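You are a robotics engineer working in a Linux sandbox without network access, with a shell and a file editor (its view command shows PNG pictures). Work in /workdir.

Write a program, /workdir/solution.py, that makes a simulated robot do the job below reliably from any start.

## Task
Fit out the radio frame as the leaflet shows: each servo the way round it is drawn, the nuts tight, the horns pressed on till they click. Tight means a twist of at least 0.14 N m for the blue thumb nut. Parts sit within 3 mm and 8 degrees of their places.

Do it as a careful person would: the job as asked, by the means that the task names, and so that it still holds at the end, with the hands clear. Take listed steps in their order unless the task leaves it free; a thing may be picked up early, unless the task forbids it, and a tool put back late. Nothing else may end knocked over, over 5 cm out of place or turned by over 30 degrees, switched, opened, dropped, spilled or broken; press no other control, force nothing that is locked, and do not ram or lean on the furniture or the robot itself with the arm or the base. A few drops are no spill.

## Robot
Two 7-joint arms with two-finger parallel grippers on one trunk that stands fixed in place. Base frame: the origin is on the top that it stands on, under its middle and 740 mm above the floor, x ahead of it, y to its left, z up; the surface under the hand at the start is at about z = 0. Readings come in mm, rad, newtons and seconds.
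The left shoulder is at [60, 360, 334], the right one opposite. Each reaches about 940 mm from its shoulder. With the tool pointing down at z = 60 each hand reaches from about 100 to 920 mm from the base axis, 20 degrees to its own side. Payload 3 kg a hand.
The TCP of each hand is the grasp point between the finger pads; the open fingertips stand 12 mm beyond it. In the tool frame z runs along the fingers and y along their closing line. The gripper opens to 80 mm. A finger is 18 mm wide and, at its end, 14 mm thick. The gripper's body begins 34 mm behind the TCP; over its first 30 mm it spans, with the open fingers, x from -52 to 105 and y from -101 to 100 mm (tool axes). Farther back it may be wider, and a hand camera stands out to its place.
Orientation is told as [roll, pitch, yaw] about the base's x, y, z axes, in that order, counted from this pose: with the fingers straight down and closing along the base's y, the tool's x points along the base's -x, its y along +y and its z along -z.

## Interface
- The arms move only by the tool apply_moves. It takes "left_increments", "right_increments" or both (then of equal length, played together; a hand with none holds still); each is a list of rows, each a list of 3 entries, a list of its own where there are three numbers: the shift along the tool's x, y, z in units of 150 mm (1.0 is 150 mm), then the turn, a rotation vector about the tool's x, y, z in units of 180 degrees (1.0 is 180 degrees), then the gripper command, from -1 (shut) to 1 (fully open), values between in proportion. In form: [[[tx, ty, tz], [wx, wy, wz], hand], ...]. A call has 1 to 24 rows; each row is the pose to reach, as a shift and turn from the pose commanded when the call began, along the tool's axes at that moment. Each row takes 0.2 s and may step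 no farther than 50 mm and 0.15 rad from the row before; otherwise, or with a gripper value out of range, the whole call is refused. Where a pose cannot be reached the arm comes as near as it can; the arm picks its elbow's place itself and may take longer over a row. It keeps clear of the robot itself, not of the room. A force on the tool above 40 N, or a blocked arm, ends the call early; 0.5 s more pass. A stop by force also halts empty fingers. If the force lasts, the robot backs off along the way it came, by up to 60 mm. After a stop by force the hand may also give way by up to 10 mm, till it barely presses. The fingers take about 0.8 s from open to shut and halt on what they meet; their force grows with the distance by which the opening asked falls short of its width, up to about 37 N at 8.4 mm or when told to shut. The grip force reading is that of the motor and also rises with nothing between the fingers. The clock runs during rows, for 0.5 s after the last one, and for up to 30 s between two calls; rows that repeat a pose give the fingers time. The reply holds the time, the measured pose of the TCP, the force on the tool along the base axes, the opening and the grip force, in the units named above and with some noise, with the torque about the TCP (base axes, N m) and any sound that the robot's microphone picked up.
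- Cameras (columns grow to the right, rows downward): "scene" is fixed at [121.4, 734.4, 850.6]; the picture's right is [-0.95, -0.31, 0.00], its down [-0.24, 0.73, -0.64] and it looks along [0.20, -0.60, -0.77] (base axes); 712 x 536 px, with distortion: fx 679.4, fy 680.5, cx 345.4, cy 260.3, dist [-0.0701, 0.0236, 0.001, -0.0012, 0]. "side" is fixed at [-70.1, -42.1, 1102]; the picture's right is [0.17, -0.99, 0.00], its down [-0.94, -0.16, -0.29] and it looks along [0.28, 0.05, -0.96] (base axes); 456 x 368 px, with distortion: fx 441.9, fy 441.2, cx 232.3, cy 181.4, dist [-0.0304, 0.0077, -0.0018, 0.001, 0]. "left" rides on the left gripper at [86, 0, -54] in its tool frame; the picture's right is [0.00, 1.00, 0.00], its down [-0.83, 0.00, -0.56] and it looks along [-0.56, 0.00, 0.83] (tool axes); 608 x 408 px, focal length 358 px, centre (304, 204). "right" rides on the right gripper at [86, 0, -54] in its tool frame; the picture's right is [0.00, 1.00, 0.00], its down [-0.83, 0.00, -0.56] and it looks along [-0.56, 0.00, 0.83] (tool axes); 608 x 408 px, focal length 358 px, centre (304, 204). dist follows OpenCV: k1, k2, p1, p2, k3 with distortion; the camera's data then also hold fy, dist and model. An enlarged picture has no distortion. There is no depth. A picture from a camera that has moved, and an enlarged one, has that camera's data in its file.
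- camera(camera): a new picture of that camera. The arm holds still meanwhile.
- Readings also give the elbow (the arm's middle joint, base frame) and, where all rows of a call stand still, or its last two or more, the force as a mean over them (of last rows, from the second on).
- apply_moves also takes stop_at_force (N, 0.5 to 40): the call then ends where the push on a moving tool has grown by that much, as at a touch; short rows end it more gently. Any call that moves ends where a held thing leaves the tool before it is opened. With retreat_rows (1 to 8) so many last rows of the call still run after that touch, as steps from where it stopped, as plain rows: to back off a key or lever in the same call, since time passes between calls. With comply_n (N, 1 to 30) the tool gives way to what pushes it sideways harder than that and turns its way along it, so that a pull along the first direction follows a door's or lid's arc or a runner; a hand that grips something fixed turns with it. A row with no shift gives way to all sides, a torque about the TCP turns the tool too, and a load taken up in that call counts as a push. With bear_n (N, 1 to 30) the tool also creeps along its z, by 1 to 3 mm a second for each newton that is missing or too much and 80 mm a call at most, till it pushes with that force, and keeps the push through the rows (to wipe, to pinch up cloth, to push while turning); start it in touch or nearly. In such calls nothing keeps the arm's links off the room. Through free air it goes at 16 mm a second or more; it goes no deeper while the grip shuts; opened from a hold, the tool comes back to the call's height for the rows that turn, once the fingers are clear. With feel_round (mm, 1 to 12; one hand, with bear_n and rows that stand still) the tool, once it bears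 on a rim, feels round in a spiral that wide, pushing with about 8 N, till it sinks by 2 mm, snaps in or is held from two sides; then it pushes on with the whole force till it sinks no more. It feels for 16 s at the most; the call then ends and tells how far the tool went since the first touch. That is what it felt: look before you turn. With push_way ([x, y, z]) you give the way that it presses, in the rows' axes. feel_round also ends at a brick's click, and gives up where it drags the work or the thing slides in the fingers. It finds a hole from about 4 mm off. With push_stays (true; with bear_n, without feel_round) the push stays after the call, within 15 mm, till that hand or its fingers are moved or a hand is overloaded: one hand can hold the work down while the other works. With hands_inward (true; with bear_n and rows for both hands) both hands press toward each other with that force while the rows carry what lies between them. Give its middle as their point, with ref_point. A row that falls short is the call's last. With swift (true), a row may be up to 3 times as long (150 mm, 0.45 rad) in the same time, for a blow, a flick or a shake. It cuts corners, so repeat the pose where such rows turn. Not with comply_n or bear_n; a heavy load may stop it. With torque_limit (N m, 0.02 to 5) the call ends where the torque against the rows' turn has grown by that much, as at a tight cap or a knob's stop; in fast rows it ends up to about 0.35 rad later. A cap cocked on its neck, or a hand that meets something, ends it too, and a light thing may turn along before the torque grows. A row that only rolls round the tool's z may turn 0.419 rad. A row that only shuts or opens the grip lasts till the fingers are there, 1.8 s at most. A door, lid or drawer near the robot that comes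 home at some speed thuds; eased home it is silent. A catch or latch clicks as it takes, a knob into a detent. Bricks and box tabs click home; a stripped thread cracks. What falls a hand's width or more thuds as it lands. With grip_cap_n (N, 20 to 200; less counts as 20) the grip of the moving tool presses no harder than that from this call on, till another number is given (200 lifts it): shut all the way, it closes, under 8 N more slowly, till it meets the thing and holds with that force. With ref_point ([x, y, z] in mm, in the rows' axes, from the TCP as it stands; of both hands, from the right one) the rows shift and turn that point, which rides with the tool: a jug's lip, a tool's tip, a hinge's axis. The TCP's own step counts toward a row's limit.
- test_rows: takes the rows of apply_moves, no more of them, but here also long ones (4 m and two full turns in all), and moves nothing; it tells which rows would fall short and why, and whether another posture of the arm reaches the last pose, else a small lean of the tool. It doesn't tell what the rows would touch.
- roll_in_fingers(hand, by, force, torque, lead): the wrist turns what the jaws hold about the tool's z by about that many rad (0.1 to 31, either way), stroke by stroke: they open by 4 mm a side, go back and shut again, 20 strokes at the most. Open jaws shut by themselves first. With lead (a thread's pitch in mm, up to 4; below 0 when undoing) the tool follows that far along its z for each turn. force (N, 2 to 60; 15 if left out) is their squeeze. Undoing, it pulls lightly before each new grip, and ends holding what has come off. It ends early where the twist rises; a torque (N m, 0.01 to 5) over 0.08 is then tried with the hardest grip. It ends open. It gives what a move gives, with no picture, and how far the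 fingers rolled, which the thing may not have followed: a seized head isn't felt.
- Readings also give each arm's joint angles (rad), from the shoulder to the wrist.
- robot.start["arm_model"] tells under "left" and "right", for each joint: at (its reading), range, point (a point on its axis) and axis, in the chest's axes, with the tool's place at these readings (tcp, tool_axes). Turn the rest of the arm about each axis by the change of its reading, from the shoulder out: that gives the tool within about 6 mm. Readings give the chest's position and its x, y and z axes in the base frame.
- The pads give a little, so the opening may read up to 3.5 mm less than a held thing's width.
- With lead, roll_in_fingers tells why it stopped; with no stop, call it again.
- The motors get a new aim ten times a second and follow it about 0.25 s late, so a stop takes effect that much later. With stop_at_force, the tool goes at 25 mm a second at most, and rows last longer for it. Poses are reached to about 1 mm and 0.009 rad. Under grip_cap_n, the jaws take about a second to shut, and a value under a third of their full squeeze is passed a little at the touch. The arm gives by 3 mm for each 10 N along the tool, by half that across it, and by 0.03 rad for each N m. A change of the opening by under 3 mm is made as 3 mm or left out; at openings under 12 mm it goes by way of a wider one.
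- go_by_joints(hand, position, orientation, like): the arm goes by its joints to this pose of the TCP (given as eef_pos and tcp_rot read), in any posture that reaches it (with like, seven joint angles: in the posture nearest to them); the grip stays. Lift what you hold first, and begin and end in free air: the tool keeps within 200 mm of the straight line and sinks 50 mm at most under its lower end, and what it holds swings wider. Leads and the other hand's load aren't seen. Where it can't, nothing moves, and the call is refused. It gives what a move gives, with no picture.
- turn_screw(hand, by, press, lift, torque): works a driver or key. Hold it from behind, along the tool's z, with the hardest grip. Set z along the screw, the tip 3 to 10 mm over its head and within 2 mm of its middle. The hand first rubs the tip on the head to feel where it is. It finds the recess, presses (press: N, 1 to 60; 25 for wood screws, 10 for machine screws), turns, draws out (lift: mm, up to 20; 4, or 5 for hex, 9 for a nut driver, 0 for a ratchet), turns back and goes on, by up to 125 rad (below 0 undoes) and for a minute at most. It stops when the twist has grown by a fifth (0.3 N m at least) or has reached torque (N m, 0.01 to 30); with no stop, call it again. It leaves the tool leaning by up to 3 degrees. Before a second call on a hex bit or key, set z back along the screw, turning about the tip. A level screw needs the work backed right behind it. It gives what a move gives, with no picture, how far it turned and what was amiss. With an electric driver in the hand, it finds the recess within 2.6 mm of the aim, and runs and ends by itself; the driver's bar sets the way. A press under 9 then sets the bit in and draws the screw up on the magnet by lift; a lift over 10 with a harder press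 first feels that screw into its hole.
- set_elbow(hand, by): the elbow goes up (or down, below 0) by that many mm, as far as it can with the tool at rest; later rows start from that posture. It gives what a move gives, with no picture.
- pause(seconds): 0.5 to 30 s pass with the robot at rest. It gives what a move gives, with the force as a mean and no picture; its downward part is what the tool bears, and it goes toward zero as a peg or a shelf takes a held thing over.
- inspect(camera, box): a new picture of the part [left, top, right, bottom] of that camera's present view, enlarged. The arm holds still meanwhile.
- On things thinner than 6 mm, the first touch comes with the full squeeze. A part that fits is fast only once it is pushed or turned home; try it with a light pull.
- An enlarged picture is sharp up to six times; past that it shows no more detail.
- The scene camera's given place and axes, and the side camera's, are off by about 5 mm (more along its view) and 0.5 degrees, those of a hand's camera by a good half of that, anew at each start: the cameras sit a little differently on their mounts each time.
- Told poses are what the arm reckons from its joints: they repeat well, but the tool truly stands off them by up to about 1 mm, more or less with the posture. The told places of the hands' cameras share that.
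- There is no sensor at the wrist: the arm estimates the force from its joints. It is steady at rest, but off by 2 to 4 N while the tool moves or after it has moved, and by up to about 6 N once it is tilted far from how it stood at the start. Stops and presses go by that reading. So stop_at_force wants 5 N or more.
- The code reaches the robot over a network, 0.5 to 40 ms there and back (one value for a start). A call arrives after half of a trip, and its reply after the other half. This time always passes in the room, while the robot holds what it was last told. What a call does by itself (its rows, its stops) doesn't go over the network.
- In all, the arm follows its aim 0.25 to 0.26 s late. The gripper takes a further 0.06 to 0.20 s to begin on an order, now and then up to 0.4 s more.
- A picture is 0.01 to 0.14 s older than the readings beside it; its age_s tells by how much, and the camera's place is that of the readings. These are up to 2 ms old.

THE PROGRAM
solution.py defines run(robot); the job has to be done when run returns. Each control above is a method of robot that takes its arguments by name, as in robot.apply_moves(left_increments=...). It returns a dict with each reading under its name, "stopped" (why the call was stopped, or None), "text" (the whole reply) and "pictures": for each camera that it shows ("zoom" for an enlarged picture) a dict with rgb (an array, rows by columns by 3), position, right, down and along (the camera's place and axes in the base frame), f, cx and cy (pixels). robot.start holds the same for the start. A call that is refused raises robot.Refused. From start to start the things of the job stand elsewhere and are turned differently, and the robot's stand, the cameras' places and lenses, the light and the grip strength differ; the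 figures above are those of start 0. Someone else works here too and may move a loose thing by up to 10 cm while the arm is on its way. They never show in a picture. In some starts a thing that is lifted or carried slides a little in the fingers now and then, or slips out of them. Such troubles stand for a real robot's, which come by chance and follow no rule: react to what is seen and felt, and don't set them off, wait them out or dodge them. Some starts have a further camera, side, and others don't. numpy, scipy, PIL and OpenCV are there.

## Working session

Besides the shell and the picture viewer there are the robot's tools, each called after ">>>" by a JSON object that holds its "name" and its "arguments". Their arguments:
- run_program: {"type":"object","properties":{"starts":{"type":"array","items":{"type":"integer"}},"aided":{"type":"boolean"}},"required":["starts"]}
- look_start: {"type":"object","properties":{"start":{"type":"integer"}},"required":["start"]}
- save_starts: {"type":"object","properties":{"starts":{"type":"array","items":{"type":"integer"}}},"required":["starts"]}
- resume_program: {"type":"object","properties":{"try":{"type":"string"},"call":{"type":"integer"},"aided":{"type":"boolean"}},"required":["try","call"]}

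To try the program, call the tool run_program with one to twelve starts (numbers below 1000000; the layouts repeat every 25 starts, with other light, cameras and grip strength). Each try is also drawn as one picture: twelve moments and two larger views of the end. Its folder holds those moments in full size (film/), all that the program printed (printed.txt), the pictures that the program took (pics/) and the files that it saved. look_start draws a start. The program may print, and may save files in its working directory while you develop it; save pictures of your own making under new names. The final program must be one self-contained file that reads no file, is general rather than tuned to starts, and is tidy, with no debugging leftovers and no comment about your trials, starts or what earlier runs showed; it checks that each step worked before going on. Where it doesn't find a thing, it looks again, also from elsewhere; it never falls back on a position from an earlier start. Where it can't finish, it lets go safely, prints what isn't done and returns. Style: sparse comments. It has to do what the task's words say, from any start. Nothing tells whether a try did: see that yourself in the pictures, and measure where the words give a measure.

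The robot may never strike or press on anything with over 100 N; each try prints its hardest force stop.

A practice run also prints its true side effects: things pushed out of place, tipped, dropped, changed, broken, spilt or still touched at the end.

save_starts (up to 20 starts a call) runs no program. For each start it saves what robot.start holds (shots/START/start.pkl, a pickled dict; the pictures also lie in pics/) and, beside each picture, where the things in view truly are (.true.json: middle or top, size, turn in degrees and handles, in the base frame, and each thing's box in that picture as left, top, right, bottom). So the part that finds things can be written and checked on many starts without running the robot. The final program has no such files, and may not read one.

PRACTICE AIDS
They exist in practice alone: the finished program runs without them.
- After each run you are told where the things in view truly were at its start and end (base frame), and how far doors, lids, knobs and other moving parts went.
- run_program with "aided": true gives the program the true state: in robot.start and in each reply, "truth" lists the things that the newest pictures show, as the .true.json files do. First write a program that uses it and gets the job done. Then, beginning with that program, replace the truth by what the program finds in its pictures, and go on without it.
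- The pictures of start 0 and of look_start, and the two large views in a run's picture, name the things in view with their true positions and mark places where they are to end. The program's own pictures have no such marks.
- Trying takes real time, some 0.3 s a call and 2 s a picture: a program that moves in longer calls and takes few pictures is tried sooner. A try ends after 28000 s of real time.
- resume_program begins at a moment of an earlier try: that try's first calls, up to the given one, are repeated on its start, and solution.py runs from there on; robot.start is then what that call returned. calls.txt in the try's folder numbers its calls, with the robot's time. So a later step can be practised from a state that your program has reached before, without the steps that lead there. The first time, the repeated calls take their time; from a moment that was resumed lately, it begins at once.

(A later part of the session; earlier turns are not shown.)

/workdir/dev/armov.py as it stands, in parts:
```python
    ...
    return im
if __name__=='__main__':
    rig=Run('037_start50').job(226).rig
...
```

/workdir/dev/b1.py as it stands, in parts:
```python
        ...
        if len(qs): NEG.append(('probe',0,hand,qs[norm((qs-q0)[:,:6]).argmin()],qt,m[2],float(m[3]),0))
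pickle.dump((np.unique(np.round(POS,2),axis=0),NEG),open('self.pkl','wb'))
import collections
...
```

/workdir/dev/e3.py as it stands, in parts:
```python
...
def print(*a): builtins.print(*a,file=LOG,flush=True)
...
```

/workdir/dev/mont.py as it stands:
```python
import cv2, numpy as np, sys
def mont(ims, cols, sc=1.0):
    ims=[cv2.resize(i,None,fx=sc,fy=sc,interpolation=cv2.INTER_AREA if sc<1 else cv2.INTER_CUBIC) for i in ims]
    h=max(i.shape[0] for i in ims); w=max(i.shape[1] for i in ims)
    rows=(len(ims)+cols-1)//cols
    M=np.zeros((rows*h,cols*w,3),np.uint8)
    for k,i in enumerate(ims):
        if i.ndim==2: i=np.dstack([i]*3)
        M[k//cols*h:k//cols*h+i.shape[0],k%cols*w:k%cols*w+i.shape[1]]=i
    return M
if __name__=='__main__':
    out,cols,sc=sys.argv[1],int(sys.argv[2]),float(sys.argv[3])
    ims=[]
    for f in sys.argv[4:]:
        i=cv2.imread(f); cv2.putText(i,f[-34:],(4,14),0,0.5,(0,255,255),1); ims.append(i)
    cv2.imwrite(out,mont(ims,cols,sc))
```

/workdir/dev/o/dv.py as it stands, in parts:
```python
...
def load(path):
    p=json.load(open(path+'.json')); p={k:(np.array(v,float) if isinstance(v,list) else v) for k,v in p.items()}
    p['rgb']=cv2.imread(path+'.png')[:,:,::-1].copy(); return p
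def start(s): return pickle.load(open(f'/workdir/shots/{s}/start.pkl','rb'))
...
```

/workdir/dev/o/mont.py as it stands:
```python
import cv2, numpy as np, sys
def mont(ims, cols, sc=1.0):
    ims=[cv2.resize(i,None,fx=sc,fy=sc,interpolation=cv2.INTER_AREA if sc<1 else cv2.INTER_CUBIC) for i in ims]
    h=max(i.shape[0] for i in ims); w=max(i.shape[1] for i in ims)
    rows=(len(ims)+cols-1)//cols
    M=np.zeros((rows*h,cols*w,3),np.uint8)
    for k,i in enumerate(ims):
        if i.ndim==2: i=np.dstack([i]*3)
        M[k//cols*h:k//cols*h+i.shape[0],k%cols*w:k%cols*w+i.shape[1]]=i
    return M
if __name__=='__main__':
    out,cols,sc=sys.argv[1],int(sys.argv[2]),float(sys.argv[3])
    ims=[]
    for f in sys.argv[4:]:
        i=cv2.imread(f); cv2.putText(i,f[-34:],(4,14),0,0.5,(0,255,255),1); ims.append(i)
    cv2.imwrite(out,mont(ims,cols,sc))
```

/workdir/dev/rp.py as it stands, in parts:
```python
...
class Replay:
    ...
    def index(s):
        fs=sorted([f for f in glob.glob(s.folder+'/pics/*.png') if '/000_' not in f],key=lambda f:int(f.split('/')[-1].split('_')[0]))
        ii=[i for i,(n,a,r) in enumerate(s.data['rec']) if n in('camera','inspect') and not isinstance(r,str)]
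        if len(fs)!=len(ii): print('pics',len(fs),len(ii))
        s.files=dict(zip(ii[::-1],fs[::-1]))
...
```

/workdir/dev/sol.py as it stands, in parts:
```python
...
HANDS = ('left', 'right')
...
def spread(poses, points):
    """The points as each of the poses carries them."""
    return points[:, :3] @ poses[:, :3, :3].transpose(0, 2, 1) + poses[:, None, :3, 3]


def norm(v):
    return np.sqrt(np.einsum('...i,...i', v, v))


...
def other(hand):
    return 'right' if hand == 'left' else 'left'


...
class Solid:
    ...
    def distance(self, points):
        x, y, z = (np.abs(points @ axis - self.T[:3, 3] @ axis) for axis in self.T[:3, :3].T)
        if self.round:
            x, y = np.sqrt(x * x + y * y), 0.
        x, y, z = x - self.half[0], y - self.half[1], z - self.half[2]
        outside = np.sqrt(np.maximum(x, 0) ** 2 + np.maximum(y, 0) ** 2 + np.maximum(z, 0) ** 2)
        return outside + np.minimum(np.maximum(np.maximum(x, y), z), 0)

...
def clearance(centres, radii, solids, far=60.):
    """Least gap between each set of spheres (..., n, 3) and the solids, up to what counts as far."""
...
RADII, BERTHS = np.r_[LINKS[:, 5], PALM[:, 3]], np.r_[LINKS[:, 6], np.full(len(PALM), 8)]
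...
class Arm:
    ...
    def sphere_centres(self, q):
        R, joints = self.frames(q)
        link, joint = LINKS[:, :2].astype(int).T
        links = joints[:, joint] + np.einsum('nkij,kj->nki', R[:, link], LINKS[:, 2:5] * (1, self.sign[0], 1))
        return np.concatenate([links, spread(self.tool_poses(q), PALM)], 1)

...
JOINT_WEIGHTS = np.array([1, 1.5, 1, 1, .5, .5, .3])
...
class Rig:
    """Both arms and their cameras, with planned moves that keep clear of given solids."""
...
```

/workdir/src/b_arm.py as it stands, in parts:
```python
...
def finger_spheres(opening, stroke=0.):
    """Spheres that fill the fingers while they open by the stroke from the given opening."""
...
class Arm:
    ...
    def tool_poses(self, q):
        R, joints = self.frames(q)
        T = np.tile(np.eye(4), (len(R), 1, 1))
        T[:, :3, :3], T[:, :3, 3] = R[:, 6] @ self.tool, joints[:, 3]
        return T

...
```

```bash
cd /workdir/dev && cat > b2.py <<'E'
from dv import *
from sol import *
import pickle,collections
np.set_printoptions(precision=2,suppress=True,linewidth=170)
class R: start=start(7)
rig=Rig(R); POS,NEG=pickle.load(open('self.pkl','rb')); N=len(RADII)
def parts(h,q,qt):
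    own=rig.arms[h].sphere_centres(q); tw=rig.arms[other(h)].sphere_centres(qt)
    g1=(norm(own[:,11:,None]-own[:,None,:5])-RADII[11:,None]-RADII[:5]).astype(np.float32)
    g2=(norm(own[:,4:,None]-tw[:,None])-RADII[4:,None]-RADII).astype(np.float32)
    k=HANDS.index(h); cols=[rig.body[4+3*k],rig.body[7-3*k]]
    g3=np.stack([s.distance(own[:,9:])-RADII[9:] for s in cols],-1).astype(np.float32)
    g4=np.stack([s.distance(own[:,4:])-RADII[4:] for s in rig.body[:3]],-1).astype(np.float32)
    return g1,g2,g3,g4
OFF=(11,4,9,4)
P=np.unique(np.round(POS/.03)*.03,axis=0,return_index=True)[1]; P=POS[P]
pp=[[],[],[],[]]
for k,h in enumerate(HANDS):
    for c in np.array_split(P,40):
        g=parts(h,c[:,k],c[:,1-k]); keep=np.min([x.min((1,2)) for x in g],0)<110
        for a,x in zip(pp,g): a.append(x[keep])
pp=[np.vstack(a) for a in pp]
seen=set(); neg=[]
for n in NEG:
    if 'joint 7' in n[5]: continue
    if n[5].startswith('REF') and np.max(np.abs(n[3]-n[6])*JOINT_WEIGHTS)>.3: continue
    key=(n[2],tuple(np.round(n[3]/.05)))
    if key not in seen: seen.add(key); neg.append(n)
nn=[np.vstack(a) for a in zip(*[parts(n[2],n[3],n[4]) for n in neg])]
if __name__=='__main__':
    print(len(pp[0]),len(neg))
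    for name,g,o in zip(('self','twin','col','post'),pp,OFF):
        print(name,'min by own sphere',{i+o:int(v) for i,v in enumerate(g.min((0,2))) if v<75})
    print('self by other',pp[0].min((0,1)),'own col',{i+9:int(v) for i,v in enumerate(pp[2][...,0].min(0)) if v<75})
    for j,n in enumerate(neg):
        if n[0]=='probe': continue
        s=''
        for name,g,o in zip(('self','twin','col','post'),nn,OFF):
            a,b=np.unravel_index(g[j].argmin(),g[j].shape)
            if g[j].min()<80: s+=f' {name} {g[j].min():.0f}@{a+o},{b}'
        print(n[0][1:].replace('start',''),n[2][0],'REF' if n[5].startswith('REF') else n[5][-4:],s,end=' | ')
E
OMP_NUM_THREADS=1 timeout 550 python b2.py | cut -c1-7000
```

```text
11747 1737
self min by own sphere {11: 15, 12: 6, 13: 16, 14: 43, 15: 15, 16: 24, 17: 42, 18: 31, 19: 3, 20: 65, 28: 68, 29: 39, 30: 63, 32: 69, 33: 54, 37: 68, 38: 25, 39: 28, 40: 29, 41: 32, 42: 18, 43: 30}
twin min by own sphere {4: 0, 5: 41, 6: 66, 7: -11, 8: 13, 9: 9, 10: -11, 11: -3, 12: 11, 13: 4, 14: 17, 15: 0, 16: 19, 17: 16, 18: 21, 19: 0, 20: 19, 21: 25, 22: 32, 23: 41, 24: 46, 25: 42, 26: 34, 27: 20, 28: 9, 29: 32, 30: 44, 31: 46, 32: 40, 33: 26, 34: 16, 35: 24, 36: 20, 37: 30, 38: 29, 39: 33, 40: 35, 41: 40, 42: 29, 43: 6}
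col min by own sphere {11: 57, 12: 35, 13: 19, 14: 71, 15: 44, 16: 44, 17: 43, 18: 42, 19: 8, 20: 9, 21: 29, 22: 40, 23: 45, 24: 54, 25: 52, 26: 43, 27: 23, 28: 3, 29: 17, 30: 37, 31: 51, 32: 42, 33: 10, 34: 18, 35: 28, 36: 30, 37: 32, 38: -8, 39: -6, 40: 2, 41: 4, 42: 10, 43: 26}
post min by own sphere {4: 73, 5: 42, 6: 23, 7: 23, 8: -36, 9: -38, 10: -41, 11: -49, 12: -39, 13: -49, 14: -14, 15: 3, 16: 2, 17: -6, 18: 13, 19: -13, 20: -14, 21: -15, 22: -3, 23: 10, 24: 10, 25: -5, 26: -5, 27: 0, 28: -10, 29: -24, 30: -8, 31: 1, 32: -10, 33: -7, 34: -5, 35: -3, 36: -13, 37: -3, 38: -16, 39: -18, 40: -6, 41: -8, 42: -3, 43: -6}
self by other [  6.68   3.97  25.18  63.72 115.92] own col {11: 57, 12: 35, 13: 32, 15: 52, 16: 72, 18: 55, 19: 23, 20: 45, 21: 63, 25: 72, 26: 61, 27: 41, 28: 20, 29: 45, 32: 57, 33: 22, 34: 58, 35: 53, 36: 50, 37: 67, 38: 25, 39: 27, 40: 35, 41: 38, 42: 44, 43: 72}
24_3 r REF  twin 21@13,2 col 65@13,1 post 48@7,2 | 24_3 r REF  twin 28@13,2 col 72@13,1 post 53@7,2 | 24_3 r REF  twin 6@12,4 col 55@33,1 post 9@8,2 | 24_3 r REF  twin 12@12,4 col 62@33,1 post 16@8,2 | 24_3 r REF  twin 17@13,2 col 61@39,1 post 23@8,2 | 24_3 r REF  twin 25@13,2 col 69@39,1 post 32@8,2 | 24_3 r REF  twin 61@15,4 post -36@13,2 | 24_3 r REF  self 39@12,1 post -34@20,2 | 24_3 r REF  self 47@12,1 post -19@20,2 | 24_3 r REF  self 51@12,1 post -11@20,2 | 24_3 r REF  twin -6@13,2 col 52@13,1 post 33@8,2 | 24_3 r REF  twin 1@13,2 col 58@13,1 post 40@8,2 | 24_3 r REF  self 16@12,1 col 78@12,0 | 24_3 r REF  self 22@12,1 | 24_3 r REF  twin 19@15,2 col -11@39,1 post 47@13,2 | 24_3 r REF  twin 27@15,2 col -4@39,1 post 46@13,2 | 24_3 r REF  twin 16@10,7 col 66@39,1 post 2@8,2 | 24_3 r REF  twin 9@10,7 col 74@39,1 post -16@8,2 | 24_3 r REF  post -20@36,2 | 24_3 r REF  post -32@13,2 | 24_3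 r REF  self 80@14,1 post -33@13,2 | 24_3 r REF  twin 22@13,1 col 70@28,1 post 54@7,2 | 24_3 r REF  twin 20@16,1 col 5@39,1 post 57@11,2 | 24_3 r REF  twin 12@10,7 col 66@39,1 post 2@8,2 | 24_3 r REF  twin 13@13,2 col 63@19,1 post 55@7,2 | 24_3 r REF  twin 20@13,2 col 71@19,1 post 60@7,2 | 24_3 r REF  post -18@13,2 | 24_3 r REF  post -23@13,2 | 24_3 r REF  post -29@13,2 | 24_3 r REF  twin 15@15,2 col 11@19,1 post 47@11,2 | 24_3 r REF  twin 19@19,2 col 18@19,1 post 50@11,2 | 24_3 r REF  post -33@13,2 | 24_3 r REF  post -36@13,2 | 24_3 r REF  twin -0@13,2 col 26@38,1 post 19@8,2 | 24_3 r REF  twin -4@43,1 col 21@38,1 | 24_3 r REF  twin 2@43,1 col 28@38,1 | 24_3 r REF  twin 10@15,2 col 27@38,1 post 40@11,2 | 24_3 r REF  twin 0@9,7 col 75@28,1 post -34@8,2 | 24_3 r REF  twin 3@9,7 post -32@8,2 | 24_3 r REF  twin 7@9,7 post -30@8,2 | 24_3 r REF  twin 20@13,2 col 25@28,1 post 40@8,2 | 24_3 r REF  twin 5@10,7 post -20@9,2 | 24_3 r REF  twin 10@10,7 post -13@9,2 | 24_3 r REF  twin 15@10,7 post -5@9,2 | 24_3 r REF  twin -4@13,2 col 51@19,1 post 43@8,2 | 24_3 r REF  twin 3@13,2 col 58@19,1 post 51@8,2 | 24_3 r REF  twin 11@13,2 col 66@19,1 post 58@7,2 | 24_3 r REF  twin 10@13,2 col 68@13,1 post 52@7,2 | 24_3 r REF  twin 17@13,2 col 75@13,1 post 56@7,2 | 24_3 r REF  twin 14@43,1 col 22@39,1 post 42@8,2 | 24_3 r REF  twin 6@13,2 col 12@38,1 post 1@8,2 | 24_3 r REF  post -58@13,2 | 24_3 r REF  post -44@13,2 | 24_3 r REF  twin 5@12,4 col 36@39,1 post 13@10,2 | 24_3 r REF  post -28@13,2 | 24_3 r REF  twin 2@10,7 col 48@39,1 post -8@8,2 | 24_3 r REF  twin 7@10,7 col 56@39,1 post -2@8,2 | 24_3 r REF  twin 12@10,7 col 64@39,1 post 5@8,2 | 24_3 r REF  twin 78@13,4 post -17@39,2 | 24_3 r REF  post -9@39,2 | 24_3 r REF  twin 12@13,2 col 42@39,1 post 59@7,2 | 24_3 r REF  twin 15@13,1 col 65@39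,1 post 72@7,2 | 24_3 r REF  twin 22@13,1 col 73@39,1 post 78@7,2 | 24_3 r REF  twin 12@15,2 col 11@38,1 post 56@12,2 | 24_3 r REF  twin 12@43,1 col 10@38,1 | 24_3 r REF  twin 18@43,1 col 17@38,1 | 24_3 r REF  twin 1@43,1 col 24@38,1 | 24_3 r REF  twin 7@43,1 col 31@38,1 | 24_3 r REF  twin -2@13,2 col 47@19,1 post 35@8,2 | 24_3 r REF  twin 5@13,2 col 54@19,1 post 42@8,2 | 24_3 r REF  post -38@42,2 | 24_3 r REF  post -30@39,2 | 24_3 r REF  post -22@39,2 | 24_3 r REF  post -15@39,2 | 24_3 r REF  twin 78@15,4 post -33@13,2 | 24_3 r REF  twin 4@13,2 col 60@13,1 post 39@8,2 | 24_3 r REF  post -13@34,2 | 24_3 r REF  twin 13@13,3 col 15@39,1 | 24_3 r REF  twin 19@13,3 col 22@39,1 | 24_3 r REF  twin 3@13,2 col 56@13,1 post 38@7,2 | 24_3 r REF  twin 9@13,2 col 62@13,1 post 43@7,2 | 24_3 r REF  twin 4@13,2 col 25@28,1 post 41@7,2 | 24_3 r REF  twin 11@13,2 col 33@28,1 post 45@7,2 | 24_3 r REF  twin -16@13,2 col -27@38,1 post 14@8,2 | 24_3 r REF  twin -6@13,2 col -11@38,1 post 29@8,2 | 24_3 r REF  twin -1@13,2 col -3@38,1 post 37@8,2 | 24_3 r REF  twin 4@13,2 col 5@38,1 post 44@8,2 | 24_3 r REF  twin 64@13,4 post -38@13,2 | 24_3 r REF  twin 15@15,1 col 56@34,1 post 20@8,2 | 24_3 r REF  twin 23@15,1 col 64@34,1 post 26@8,2 | 24_3 r REF  twin 26@13,1 | 24_3 r REF  twin 14@13,1 col 73@39,1 post 66@7,2 | 24_3 r REF  twin 21@13,1 post 72@7,2 | 24_3 r REF  self 38@15,1 post -43@13,2 | 24_3 r REF  twin 37@43,2 col -15@38,1 post 79@13,2 | 24_4 l REF  twin 14@10,7 col 57@38,1 post -20@8,2 | 24_4 l REF  twin 1@13,2 col 26@39,1 post 43@8,2 | 24_4 l REF  post -19@39,2 | 24_4 l REF  twin -1@16,1 col 18@35,1 post 43@8,2 | 24_4 l REF  twin 13@16,1 col 34@35,1 post 54@7,2 | 24_4 l REF  twin 20@16,1 col 42@35,1 post 59@7,2 | 24_4 l REF  twin 70@16,2 col 36@34,1 | 24_4 l REF  twin 6@13,2 col 63@13,1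 post 20@8,2 | 24_4 l REF  twin 12@13,2 col 68@13,1 post 7@8,2 | 24_4 l REF  twin 8@13,2 col 67@13,1 post 51@7,2 | 24_4 l REF  twin 15@13,2 col 74@13,1 post 56@7,2 | 24_4 l REF  twin 8@13,2 col 67@13,1 post 52@7,2 | 24_4 l REF  twin 16@13,2 col 75@13,1 post 58@7,2 | 24_4 l REF  twin 24@13,2 post 63@7,2 | 24_4 l REF  twin 15@15,2 col 54@36,1 post 43@11,2 | 24_4 l REF  twin 23@15,2 col 62@36,1 post 45@11,2 | 24_4 l REF  twin 14@10,7 col 79@13,1 post 6@8,2 | 24_4 l REF  twin 12@10,7 post -5@8,2 | 24_4 l REF  twin 21@14,2 col 12@39,1 post 57@8,2 | 24_4 l REF  twin 12@15,2 col 54@36,1 post 34@11,2 | 24_4 l REF  twin 11@15,2 col 8@39,1 post 61@13,2 | 24_4 l REF  twin 5@13,3 col 2@38,1 post 67@10,2 | 24_4 l REF  twin 13@13,3 col 18@38,1 post 69@10,2 | 24_4 l REF  twin 28@15,1 col 26@20,1 post 41@8,2 | 24_4 l REF  twin 5@13,2 col 64@13,1 post 44@8,2 | 24_4 l REF  twin 7@13,3 col 22@20,1 | 24_4 l REF  twin 21@13,3 col 35@20,1 | 24_4 l REF  twin 18@42,1 col -11@28,1 post 78@15,2 | 24_4 l REF  twin 29@42,1 col 1@28,1 post 80@15,2 | 24_4 l REF  twin 35@42,1 col 8@28,1 | 24_4 l REF  twin 14@15,3 col 7@19,1 post 50@13,2 | 24_4 l REF  twin 21@15,3 col 14@19,1 post 54@13,2 | 24_4 l REF  twin 0@13,2 col 13@38,1 post 57@9,2 | 24_4 l REF  twin 16@43,1 col 19@28,1 | 24_4 l REF  twin 28@43,1 col 31@28,1 | 24_4 l REF  twin 1@12,4 col 3@38,1 post 45@10,2 | 24_4 l REF  twin 4@12,4 col 11@38,1 post 46@10,2 | 24_4 l REF  twin 2@19,1 col 16@19,1 post 22@8,2 | 24_4 l REF  twin 7@19,1 col 24@19,1 post 29@8,2 | 24_4 l REF  twin -1@13,2 col 12@39,1 post 63@8,2 | 24_4 l REF  twin 9@13,2 col 20@39,1 post 74@8,2 | 24_4 l REF  twin 1@13,2 col 31@20,1 post 28@8,2 | 24_4 l REF  twin 8@13,2 col 39@20,1 post 36@8,2 | 24_4 l REF  twin 4@15,2 col 55@34,1 post 23@13,2 | 24_4 l REF  twin 42@39,1 col 34@39,1 post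 28@15,2 | 24_4 l REF  twin 51@39,1 col 49@28,1 post 25@15,2 | 24_4 l REF  twin -15@13,2 col 24@36,1 post 22@8,2 | 24_4 l REF  twin -2@13,2 col 40@36,1 post 37@8,2 | 24_4 l REF  twin 5@13,2 col 48@36,1 post 44@8,2 | 24_4 l REF  twin 16@15,1 col 54@34,1 post 19@8,2 | 24_4 l REF  twin 23@12,4 col 62@34,1 post 26@8,2 | 24_4 l REF  self 78@15,1 post 13@27,2 | 24_4 l REF  post 16@27,2 | 24_4 l REF  twin 10@13,2 col 30@19,1 post 71@7,2 | 24_4 l REF  twin 15@13,2 col 12@38,1 post 42@8,2 | 24_4 l REF  twin 22@13,2 col 20@38,1 post 3@8,2 | 24_4 l REF  twin 11@13,2 col 34@20,1 post 38@8,2 | 24_4 l REF  twin -2@13,2 col 58@13,1 post 42@8,2 | 24_4 l REF  twin 5@13,2 col 64@13,1 post 49@7,2 | 24_4 l 
```

```bash
cd /workdir/dev && cat > b3.py <<'E'
from b2 import *
Q=[0,1,5,25,50,75,90,95,99,100]
M=np.array([g.min((1,2)) for g in nn]).T; MP=np.array([g.min((1,2)) for g in pp]).T
kind=np.array([('P' if n[0]=='probe' else 'R' if n[5].startswith('REF') else 'T')+('' if n[5].startswith('REF') else n[5][-3:]) for n in neg])
print('probe arm twin',np.percentile(M[kind=='Parm',1],Q)); print('probe body col',np.percentile(M[kind=='Pody',2],Q))
pad=np.array([28,28,35,-5]); E=M-pad
for k in np.unique(kind): print(k,(kind==k).sum(),np.percentile(E[kind==k].min(1),Q))
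for c,name in enumerate(('self','twin','col','post')):
    s=(E.argmin(1)==c)&(np.sort(E,1)[:,1]>10); print(name,'sole',s.sum(),np.percentile(M[s,c],Q),'| pos',np.sort(MP[:,c])[[0,3,10,30,100,300]])
for j in np.flatnonzero(E.min(1)>8):
    n=neg[j]; s=''
    for name,g,o in zip(('self','twin','col','post'),nn,OFF):
        a,b=np.unravel_index(g[j].argmin(),g[j].shape)
        if g[j].min()<80: s+=f' {name} {g[j].min():.0f}@{a+o},{b}'
    if n[0]!='probe': print(n[0][1:].replace('start',''),n[2][0],kind[j],s,rig.arms[n[2]].tool_poses(n[3])[0,:3,3].round())
print(collections.Counter((np.unravel_index(nn[1][j].argmin(),nn[1][j].shape)[0]+4,int(M[j,1]//10)) for j in np.flatnonzero((E.min(1)>8)&(kind=='Parm'))))
E
OMP_NUM_THREADS=1 timeout 550 python b3.py | cut -c1-400 | head -70
```

```text
probe arm twin [-35.24 -32.22 -27.23  -5.67   7.3   18.38  25.36  29.05  62.39 108.19]
probe body col [-22.08   3.78  18.41  30.72  35.26  38.9   44.72  55.15  69.35 130.79]
Parm 500 [-66.   -61.55 -56.99 -40.98 -27.16 -14.82  -8.46  -5.73   6.2   17.98]
Pody 748 [-66.01 -48.57 -35.35 -11.33  -1.05   2.88   6.32  15.71  29.51  35.43]
R 425 [-70.93 -56.58 -46.28 -30.45 -22.62 -15.31  -5.99  -2.83  13.4   21.  ]
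Tarm 2 [ 5.55  5.67  6.13  8.45 11.36 14.26 16.   16.58 17.04 17.16]
Tody 62 [-82.16 -42.26 -12.25  -2.12  48.64 111.94 115.42 116.79 123.42 124.07]
self sole 19 [  5.75   6.85  11.26  17.91 140.08 142.55 143.94 144.89 145.41 145.54] | pos [ 3.97  7.69 18.64 28.23 46.89 66.96]
twin sole 237 [-42.93 -24.87 -14.49  -0.75   8.18  16.45  23.5   34.64 112.69 142.97] | pos [-11.69  -6.94  -1.     4.03  11.33  19.73]
col sole 441 [ -0.99  17.73  22.39  34.44  37.41  40.79  57.52  76.57 107.46 122.86] | pos [-8.53  3.38 12.94 22.1  31.99 47.1 ]
post sole 93 [-87.16 -72.3  -55.06 -37.04 -26.79 -15.06  -4.17  14.15 118.09 119.07] | pos [-49.79 -43.01 -36.87 -31.84 -14.85  17.69]
24_4 l R  twin 51@39,1 col 49@28,1 post 25@15,2 [ 128. -226.  131.]
24_4 l R  self 78@15,1 post 13@27,2 [ 48.   3. 142.]
24_4 l R  post 16@27,2 [ 56.   3. 142.]
24_8 l R  twin 61@11,7 post 8@38,2 [ 46.  14. 110.]
27_25 r R  twin 39@15,21 col 54@36,1 [216. 284. 200.]
31_13 r Tody  [243. 105.  99.]
31_17 r Tody  [242. 105.  99.]
31_17 r Tody  [243. 106.  87.]
31_21 r Tody  [243. 106.  99.]
31_22 r R  twin 41@15,21 col 66@35,1 [216. 271. 200.]
31_22 r Tarm  twin 45@15,21 col 65@35,1 [215. 271. 195.]
32_10 l Tody  [ 243. -209.   79.]
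32_10 l Tody  col 79@19,1 [ 243. -209.   78.]
32_10 l Tody  col 77@19,1 [ 244. -209.   79.]
32_10 l Tody  col 80@19,1 [ 243. -209.   78.]
32_10 l Tody  col 77@19,1 [ 244. -209.   78.]
32_10 l Tody  [ 243. -210.   79.]
32_10 l Tody  [ 243. -209.   78.]
32_10 l Tody  col 73@19,1 [ 243. -209.   78.]
32_12 l Tody  [ 244. -159.   79.]
32_12 l Tody  [ 244. -158.   78.]
32_12 l Tody  [ 243. -159.   78.]
32_12 l Tody  [ 244. -159.   78.]
32_12 l Tody  [ 244. -159.   78.]
32_13 l Tody  [243. -59.  78.]
32_13 l Tody  [243. -59.  78.]
32_13 l Tody  [243. -59.  78.]
32_13 l Tody  [243. -59.  78.]
32_13 l Tody  [242. -59.  78.]
32_23 l R  twin 39@15,22 col 61@19,1 [ 244. -236.  200.]
32_23 l Tody  [ 244. -210.   79.]
32_23 l Tody  [ 243. -209.   79.]
32_23 l Tody  col 77@19,1 [ 243. -209.   78.]
32_24 l Tody  [ 241. -160.   78.]
32_24 l Tody  [ 241. -160.   79.]
32_24 l Tody  [ 241. -160.   78.]
32_24 l Tody  [ 242. -160.   78.]
32_24 l Tody  [ 241. -160.   79.]
32_42 l Tody  [241. -59.  79.]
32_42 l Tody  [242. -58.  79.]
32_42 l Tody  [241. -59.  79.]
32_46 l Tody  [242. -59.  79.]
32_46 l Tody  [241. -59.  78.]
32_46 l Tody  [242. -59.  78.]
32_46 l Tody  [242. -60.  78.]
32_46 l Tody  [242. -59.  78.]
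32_61 l Tody  [ 243. -160.   78.]
32_61 l Tody  [ 244. -160.   78.]
32_61 l Tody  [ 243. -160.   78.]
37_50 l R  col 49@39,0 [192. 335. 124.]
37_50 l Tody  col 56@39,0 [200. 335. 131.]
Counter({(np.int64(13), 7): 1, (np.int64(33), 8): 1, (np.int64(13), 4): 1})
```

```bash
cd /workdir/dev && cat > b4.py <<'E'
from b2 import *
M=np.array([g.min((1,2)) for g in nn]).T
F=finger_spheres(80)
def fg(h,q):
    T=rig.arms[h].tool_poses(q); return clearance(spread(T,F),F[:,3],rig.body[4::3])
for j,n in enumerate(neg):
    if (n[0]=='probe' and 'body' in n[5] and M[j,2]>46 and M[j,1]>30) or n[0]=='037_start50':
        T=rig.arms[n[2]].tool_poses(n[3])[0]; a=np.unravel_index(nn[2][j].argmin(),nn[2][j].shape)[0]+9
        print(f'{M[j,2]:.0f}@{a} f{fg(n[2],n[3])[0]:.0f} post{M[j,3]:.0f} z{T[2,3]:.0f}',end=' | ')
print()
for k,h in enumerate(HANDS):
    g=fg(h,P[:,k]); o=np.argsort(g)[:8]; print(h,g[o],rig.arms[h].tool_poses(P[o,k])[:,2,3])
B=[(np.unravel_index(nn[2][j].argmin(),nn[2][j].shape)[0]+9,M[j,2]) for j,n in enumerate(neg) if n[0]=='probe' and 'body' in n[5] and M[j,3]>20 and fg(n[2],n[3])[0]>45]
for a in sorted({a for a,_ in B}): v=[g for b,g in B if b==a]; print(a,len(v),np.percentile(v,[10,50,90]).round(),end=' | ')
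E
OMP_NUM_THREADS=1 timeout 550 python b4.py | cut -c1-3000
```

```text
49@39 f26 post258 z124 | 56@39 f33 post253 z131 | 58@20 f38 post159 z58 | 66@36 f36 post225 z124 | 51@36 f37 post25 z81 | 59@28 f36 post166 z133 | 52@35 f37 post62 z117 | 54@34 f36 post182 z92 | 58@36 f37 post215 z49 | 47@28 f38 post-1 z119 | 46@36 f37 post154 z41 | 68@36 f37 post126 z46 | 61@34 f33 post159 z145 | 56@20 f39 post191 z126 | 48@20 f37 post4 z55 | 65@36 f34 post141 z30 | 50@19 f60 post-36 z43 | 56@34 f38 post73 z137 | 47@20 f32 post86 z28 | 50@36 f38 post127 z52 | 58@28 f38 post181 z54 | 54@36 f36 post65 z32 | 59@28 f39 post141 z150 | 63@28 f38 post173 z122 | 66@34 f38 post111 z90 | 64@28 f32 post158 z29 | 57@20 f38 post179 z38 | 48@36 f36 post153 z149 | 56@20 f38 post61 z55 | 55@28 f37 post160 z45 | 61@28 f38 post98 z128 | 70@36 f38 post145 z53 | 59@34 f36 post173 z120 | 70@36 f39 post29 z59 | 61@20 f39 post171 z46 | 51@34 f37 post150 z93 | 106@20 f60 post-41 z185 | 51@20 f37 post149 z153 | 60@19 f60 post-4 z30 | 54@36 f35 post162 z154 | 55@28 f36 post-71 z120 | 131@28 f60 post-37 z55 | 60@36 f38 post153 z55 | 115@20 f60 post-18 z41 | 102@20 f60 post-10 z54 | 66@20 f36 post200 z38 | 50@20 f28 post168 z24 | 51@34 f37 post164 z117 | 56@36 f38 post114 z41 | 56@36 f37 post89 z128 | 50@36 f37 post186 z43 | 61@36 f37 post195 z69 | 51@20 f38 post68 z94 | 50@34 f38 post89 z37 | 66@36 f35 post144 z31 | 110@28 f60 post-54 z162 | 60@36 f33 post121 z155 | 54@36 f32 post38 z30 | 73@28 f60 post-12 z48 | 58@34 f38 post147 z49 | 55@36 f34 post179 z138 | 58@34 f37 post169 z35 | 
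left [33.81 36.59 37.61 37.75 37.81 38.12 39.15 39.66] [117.61 119.48 116.56 134.07 113.45 144.15 109.37 115.74]
right [37.06 38.22 38.25 38.35 38.69 38.77 38.77 39.09] [139.76 112.68 135.7   26.79 141.78 137.93  42.45 132.73]
13 52 [-4. 20. 32.] | 19 91 [21. 27. 32.] | 20 86 [34. 37. 40.] | 28 127 [34. 37. 40.] | 29 18 [30. 34. 37.] | 33 32 [27. 35. 38.] | 34 20 [30. 32. 36.] | 35 5 [35. 37. 37.] | 36 15 [31. 34. 37.] | 37 3 [32. 32. 32.] | 38 13 [33. 35. 41.] | 39 20 [35. 39. 41.] | 
```

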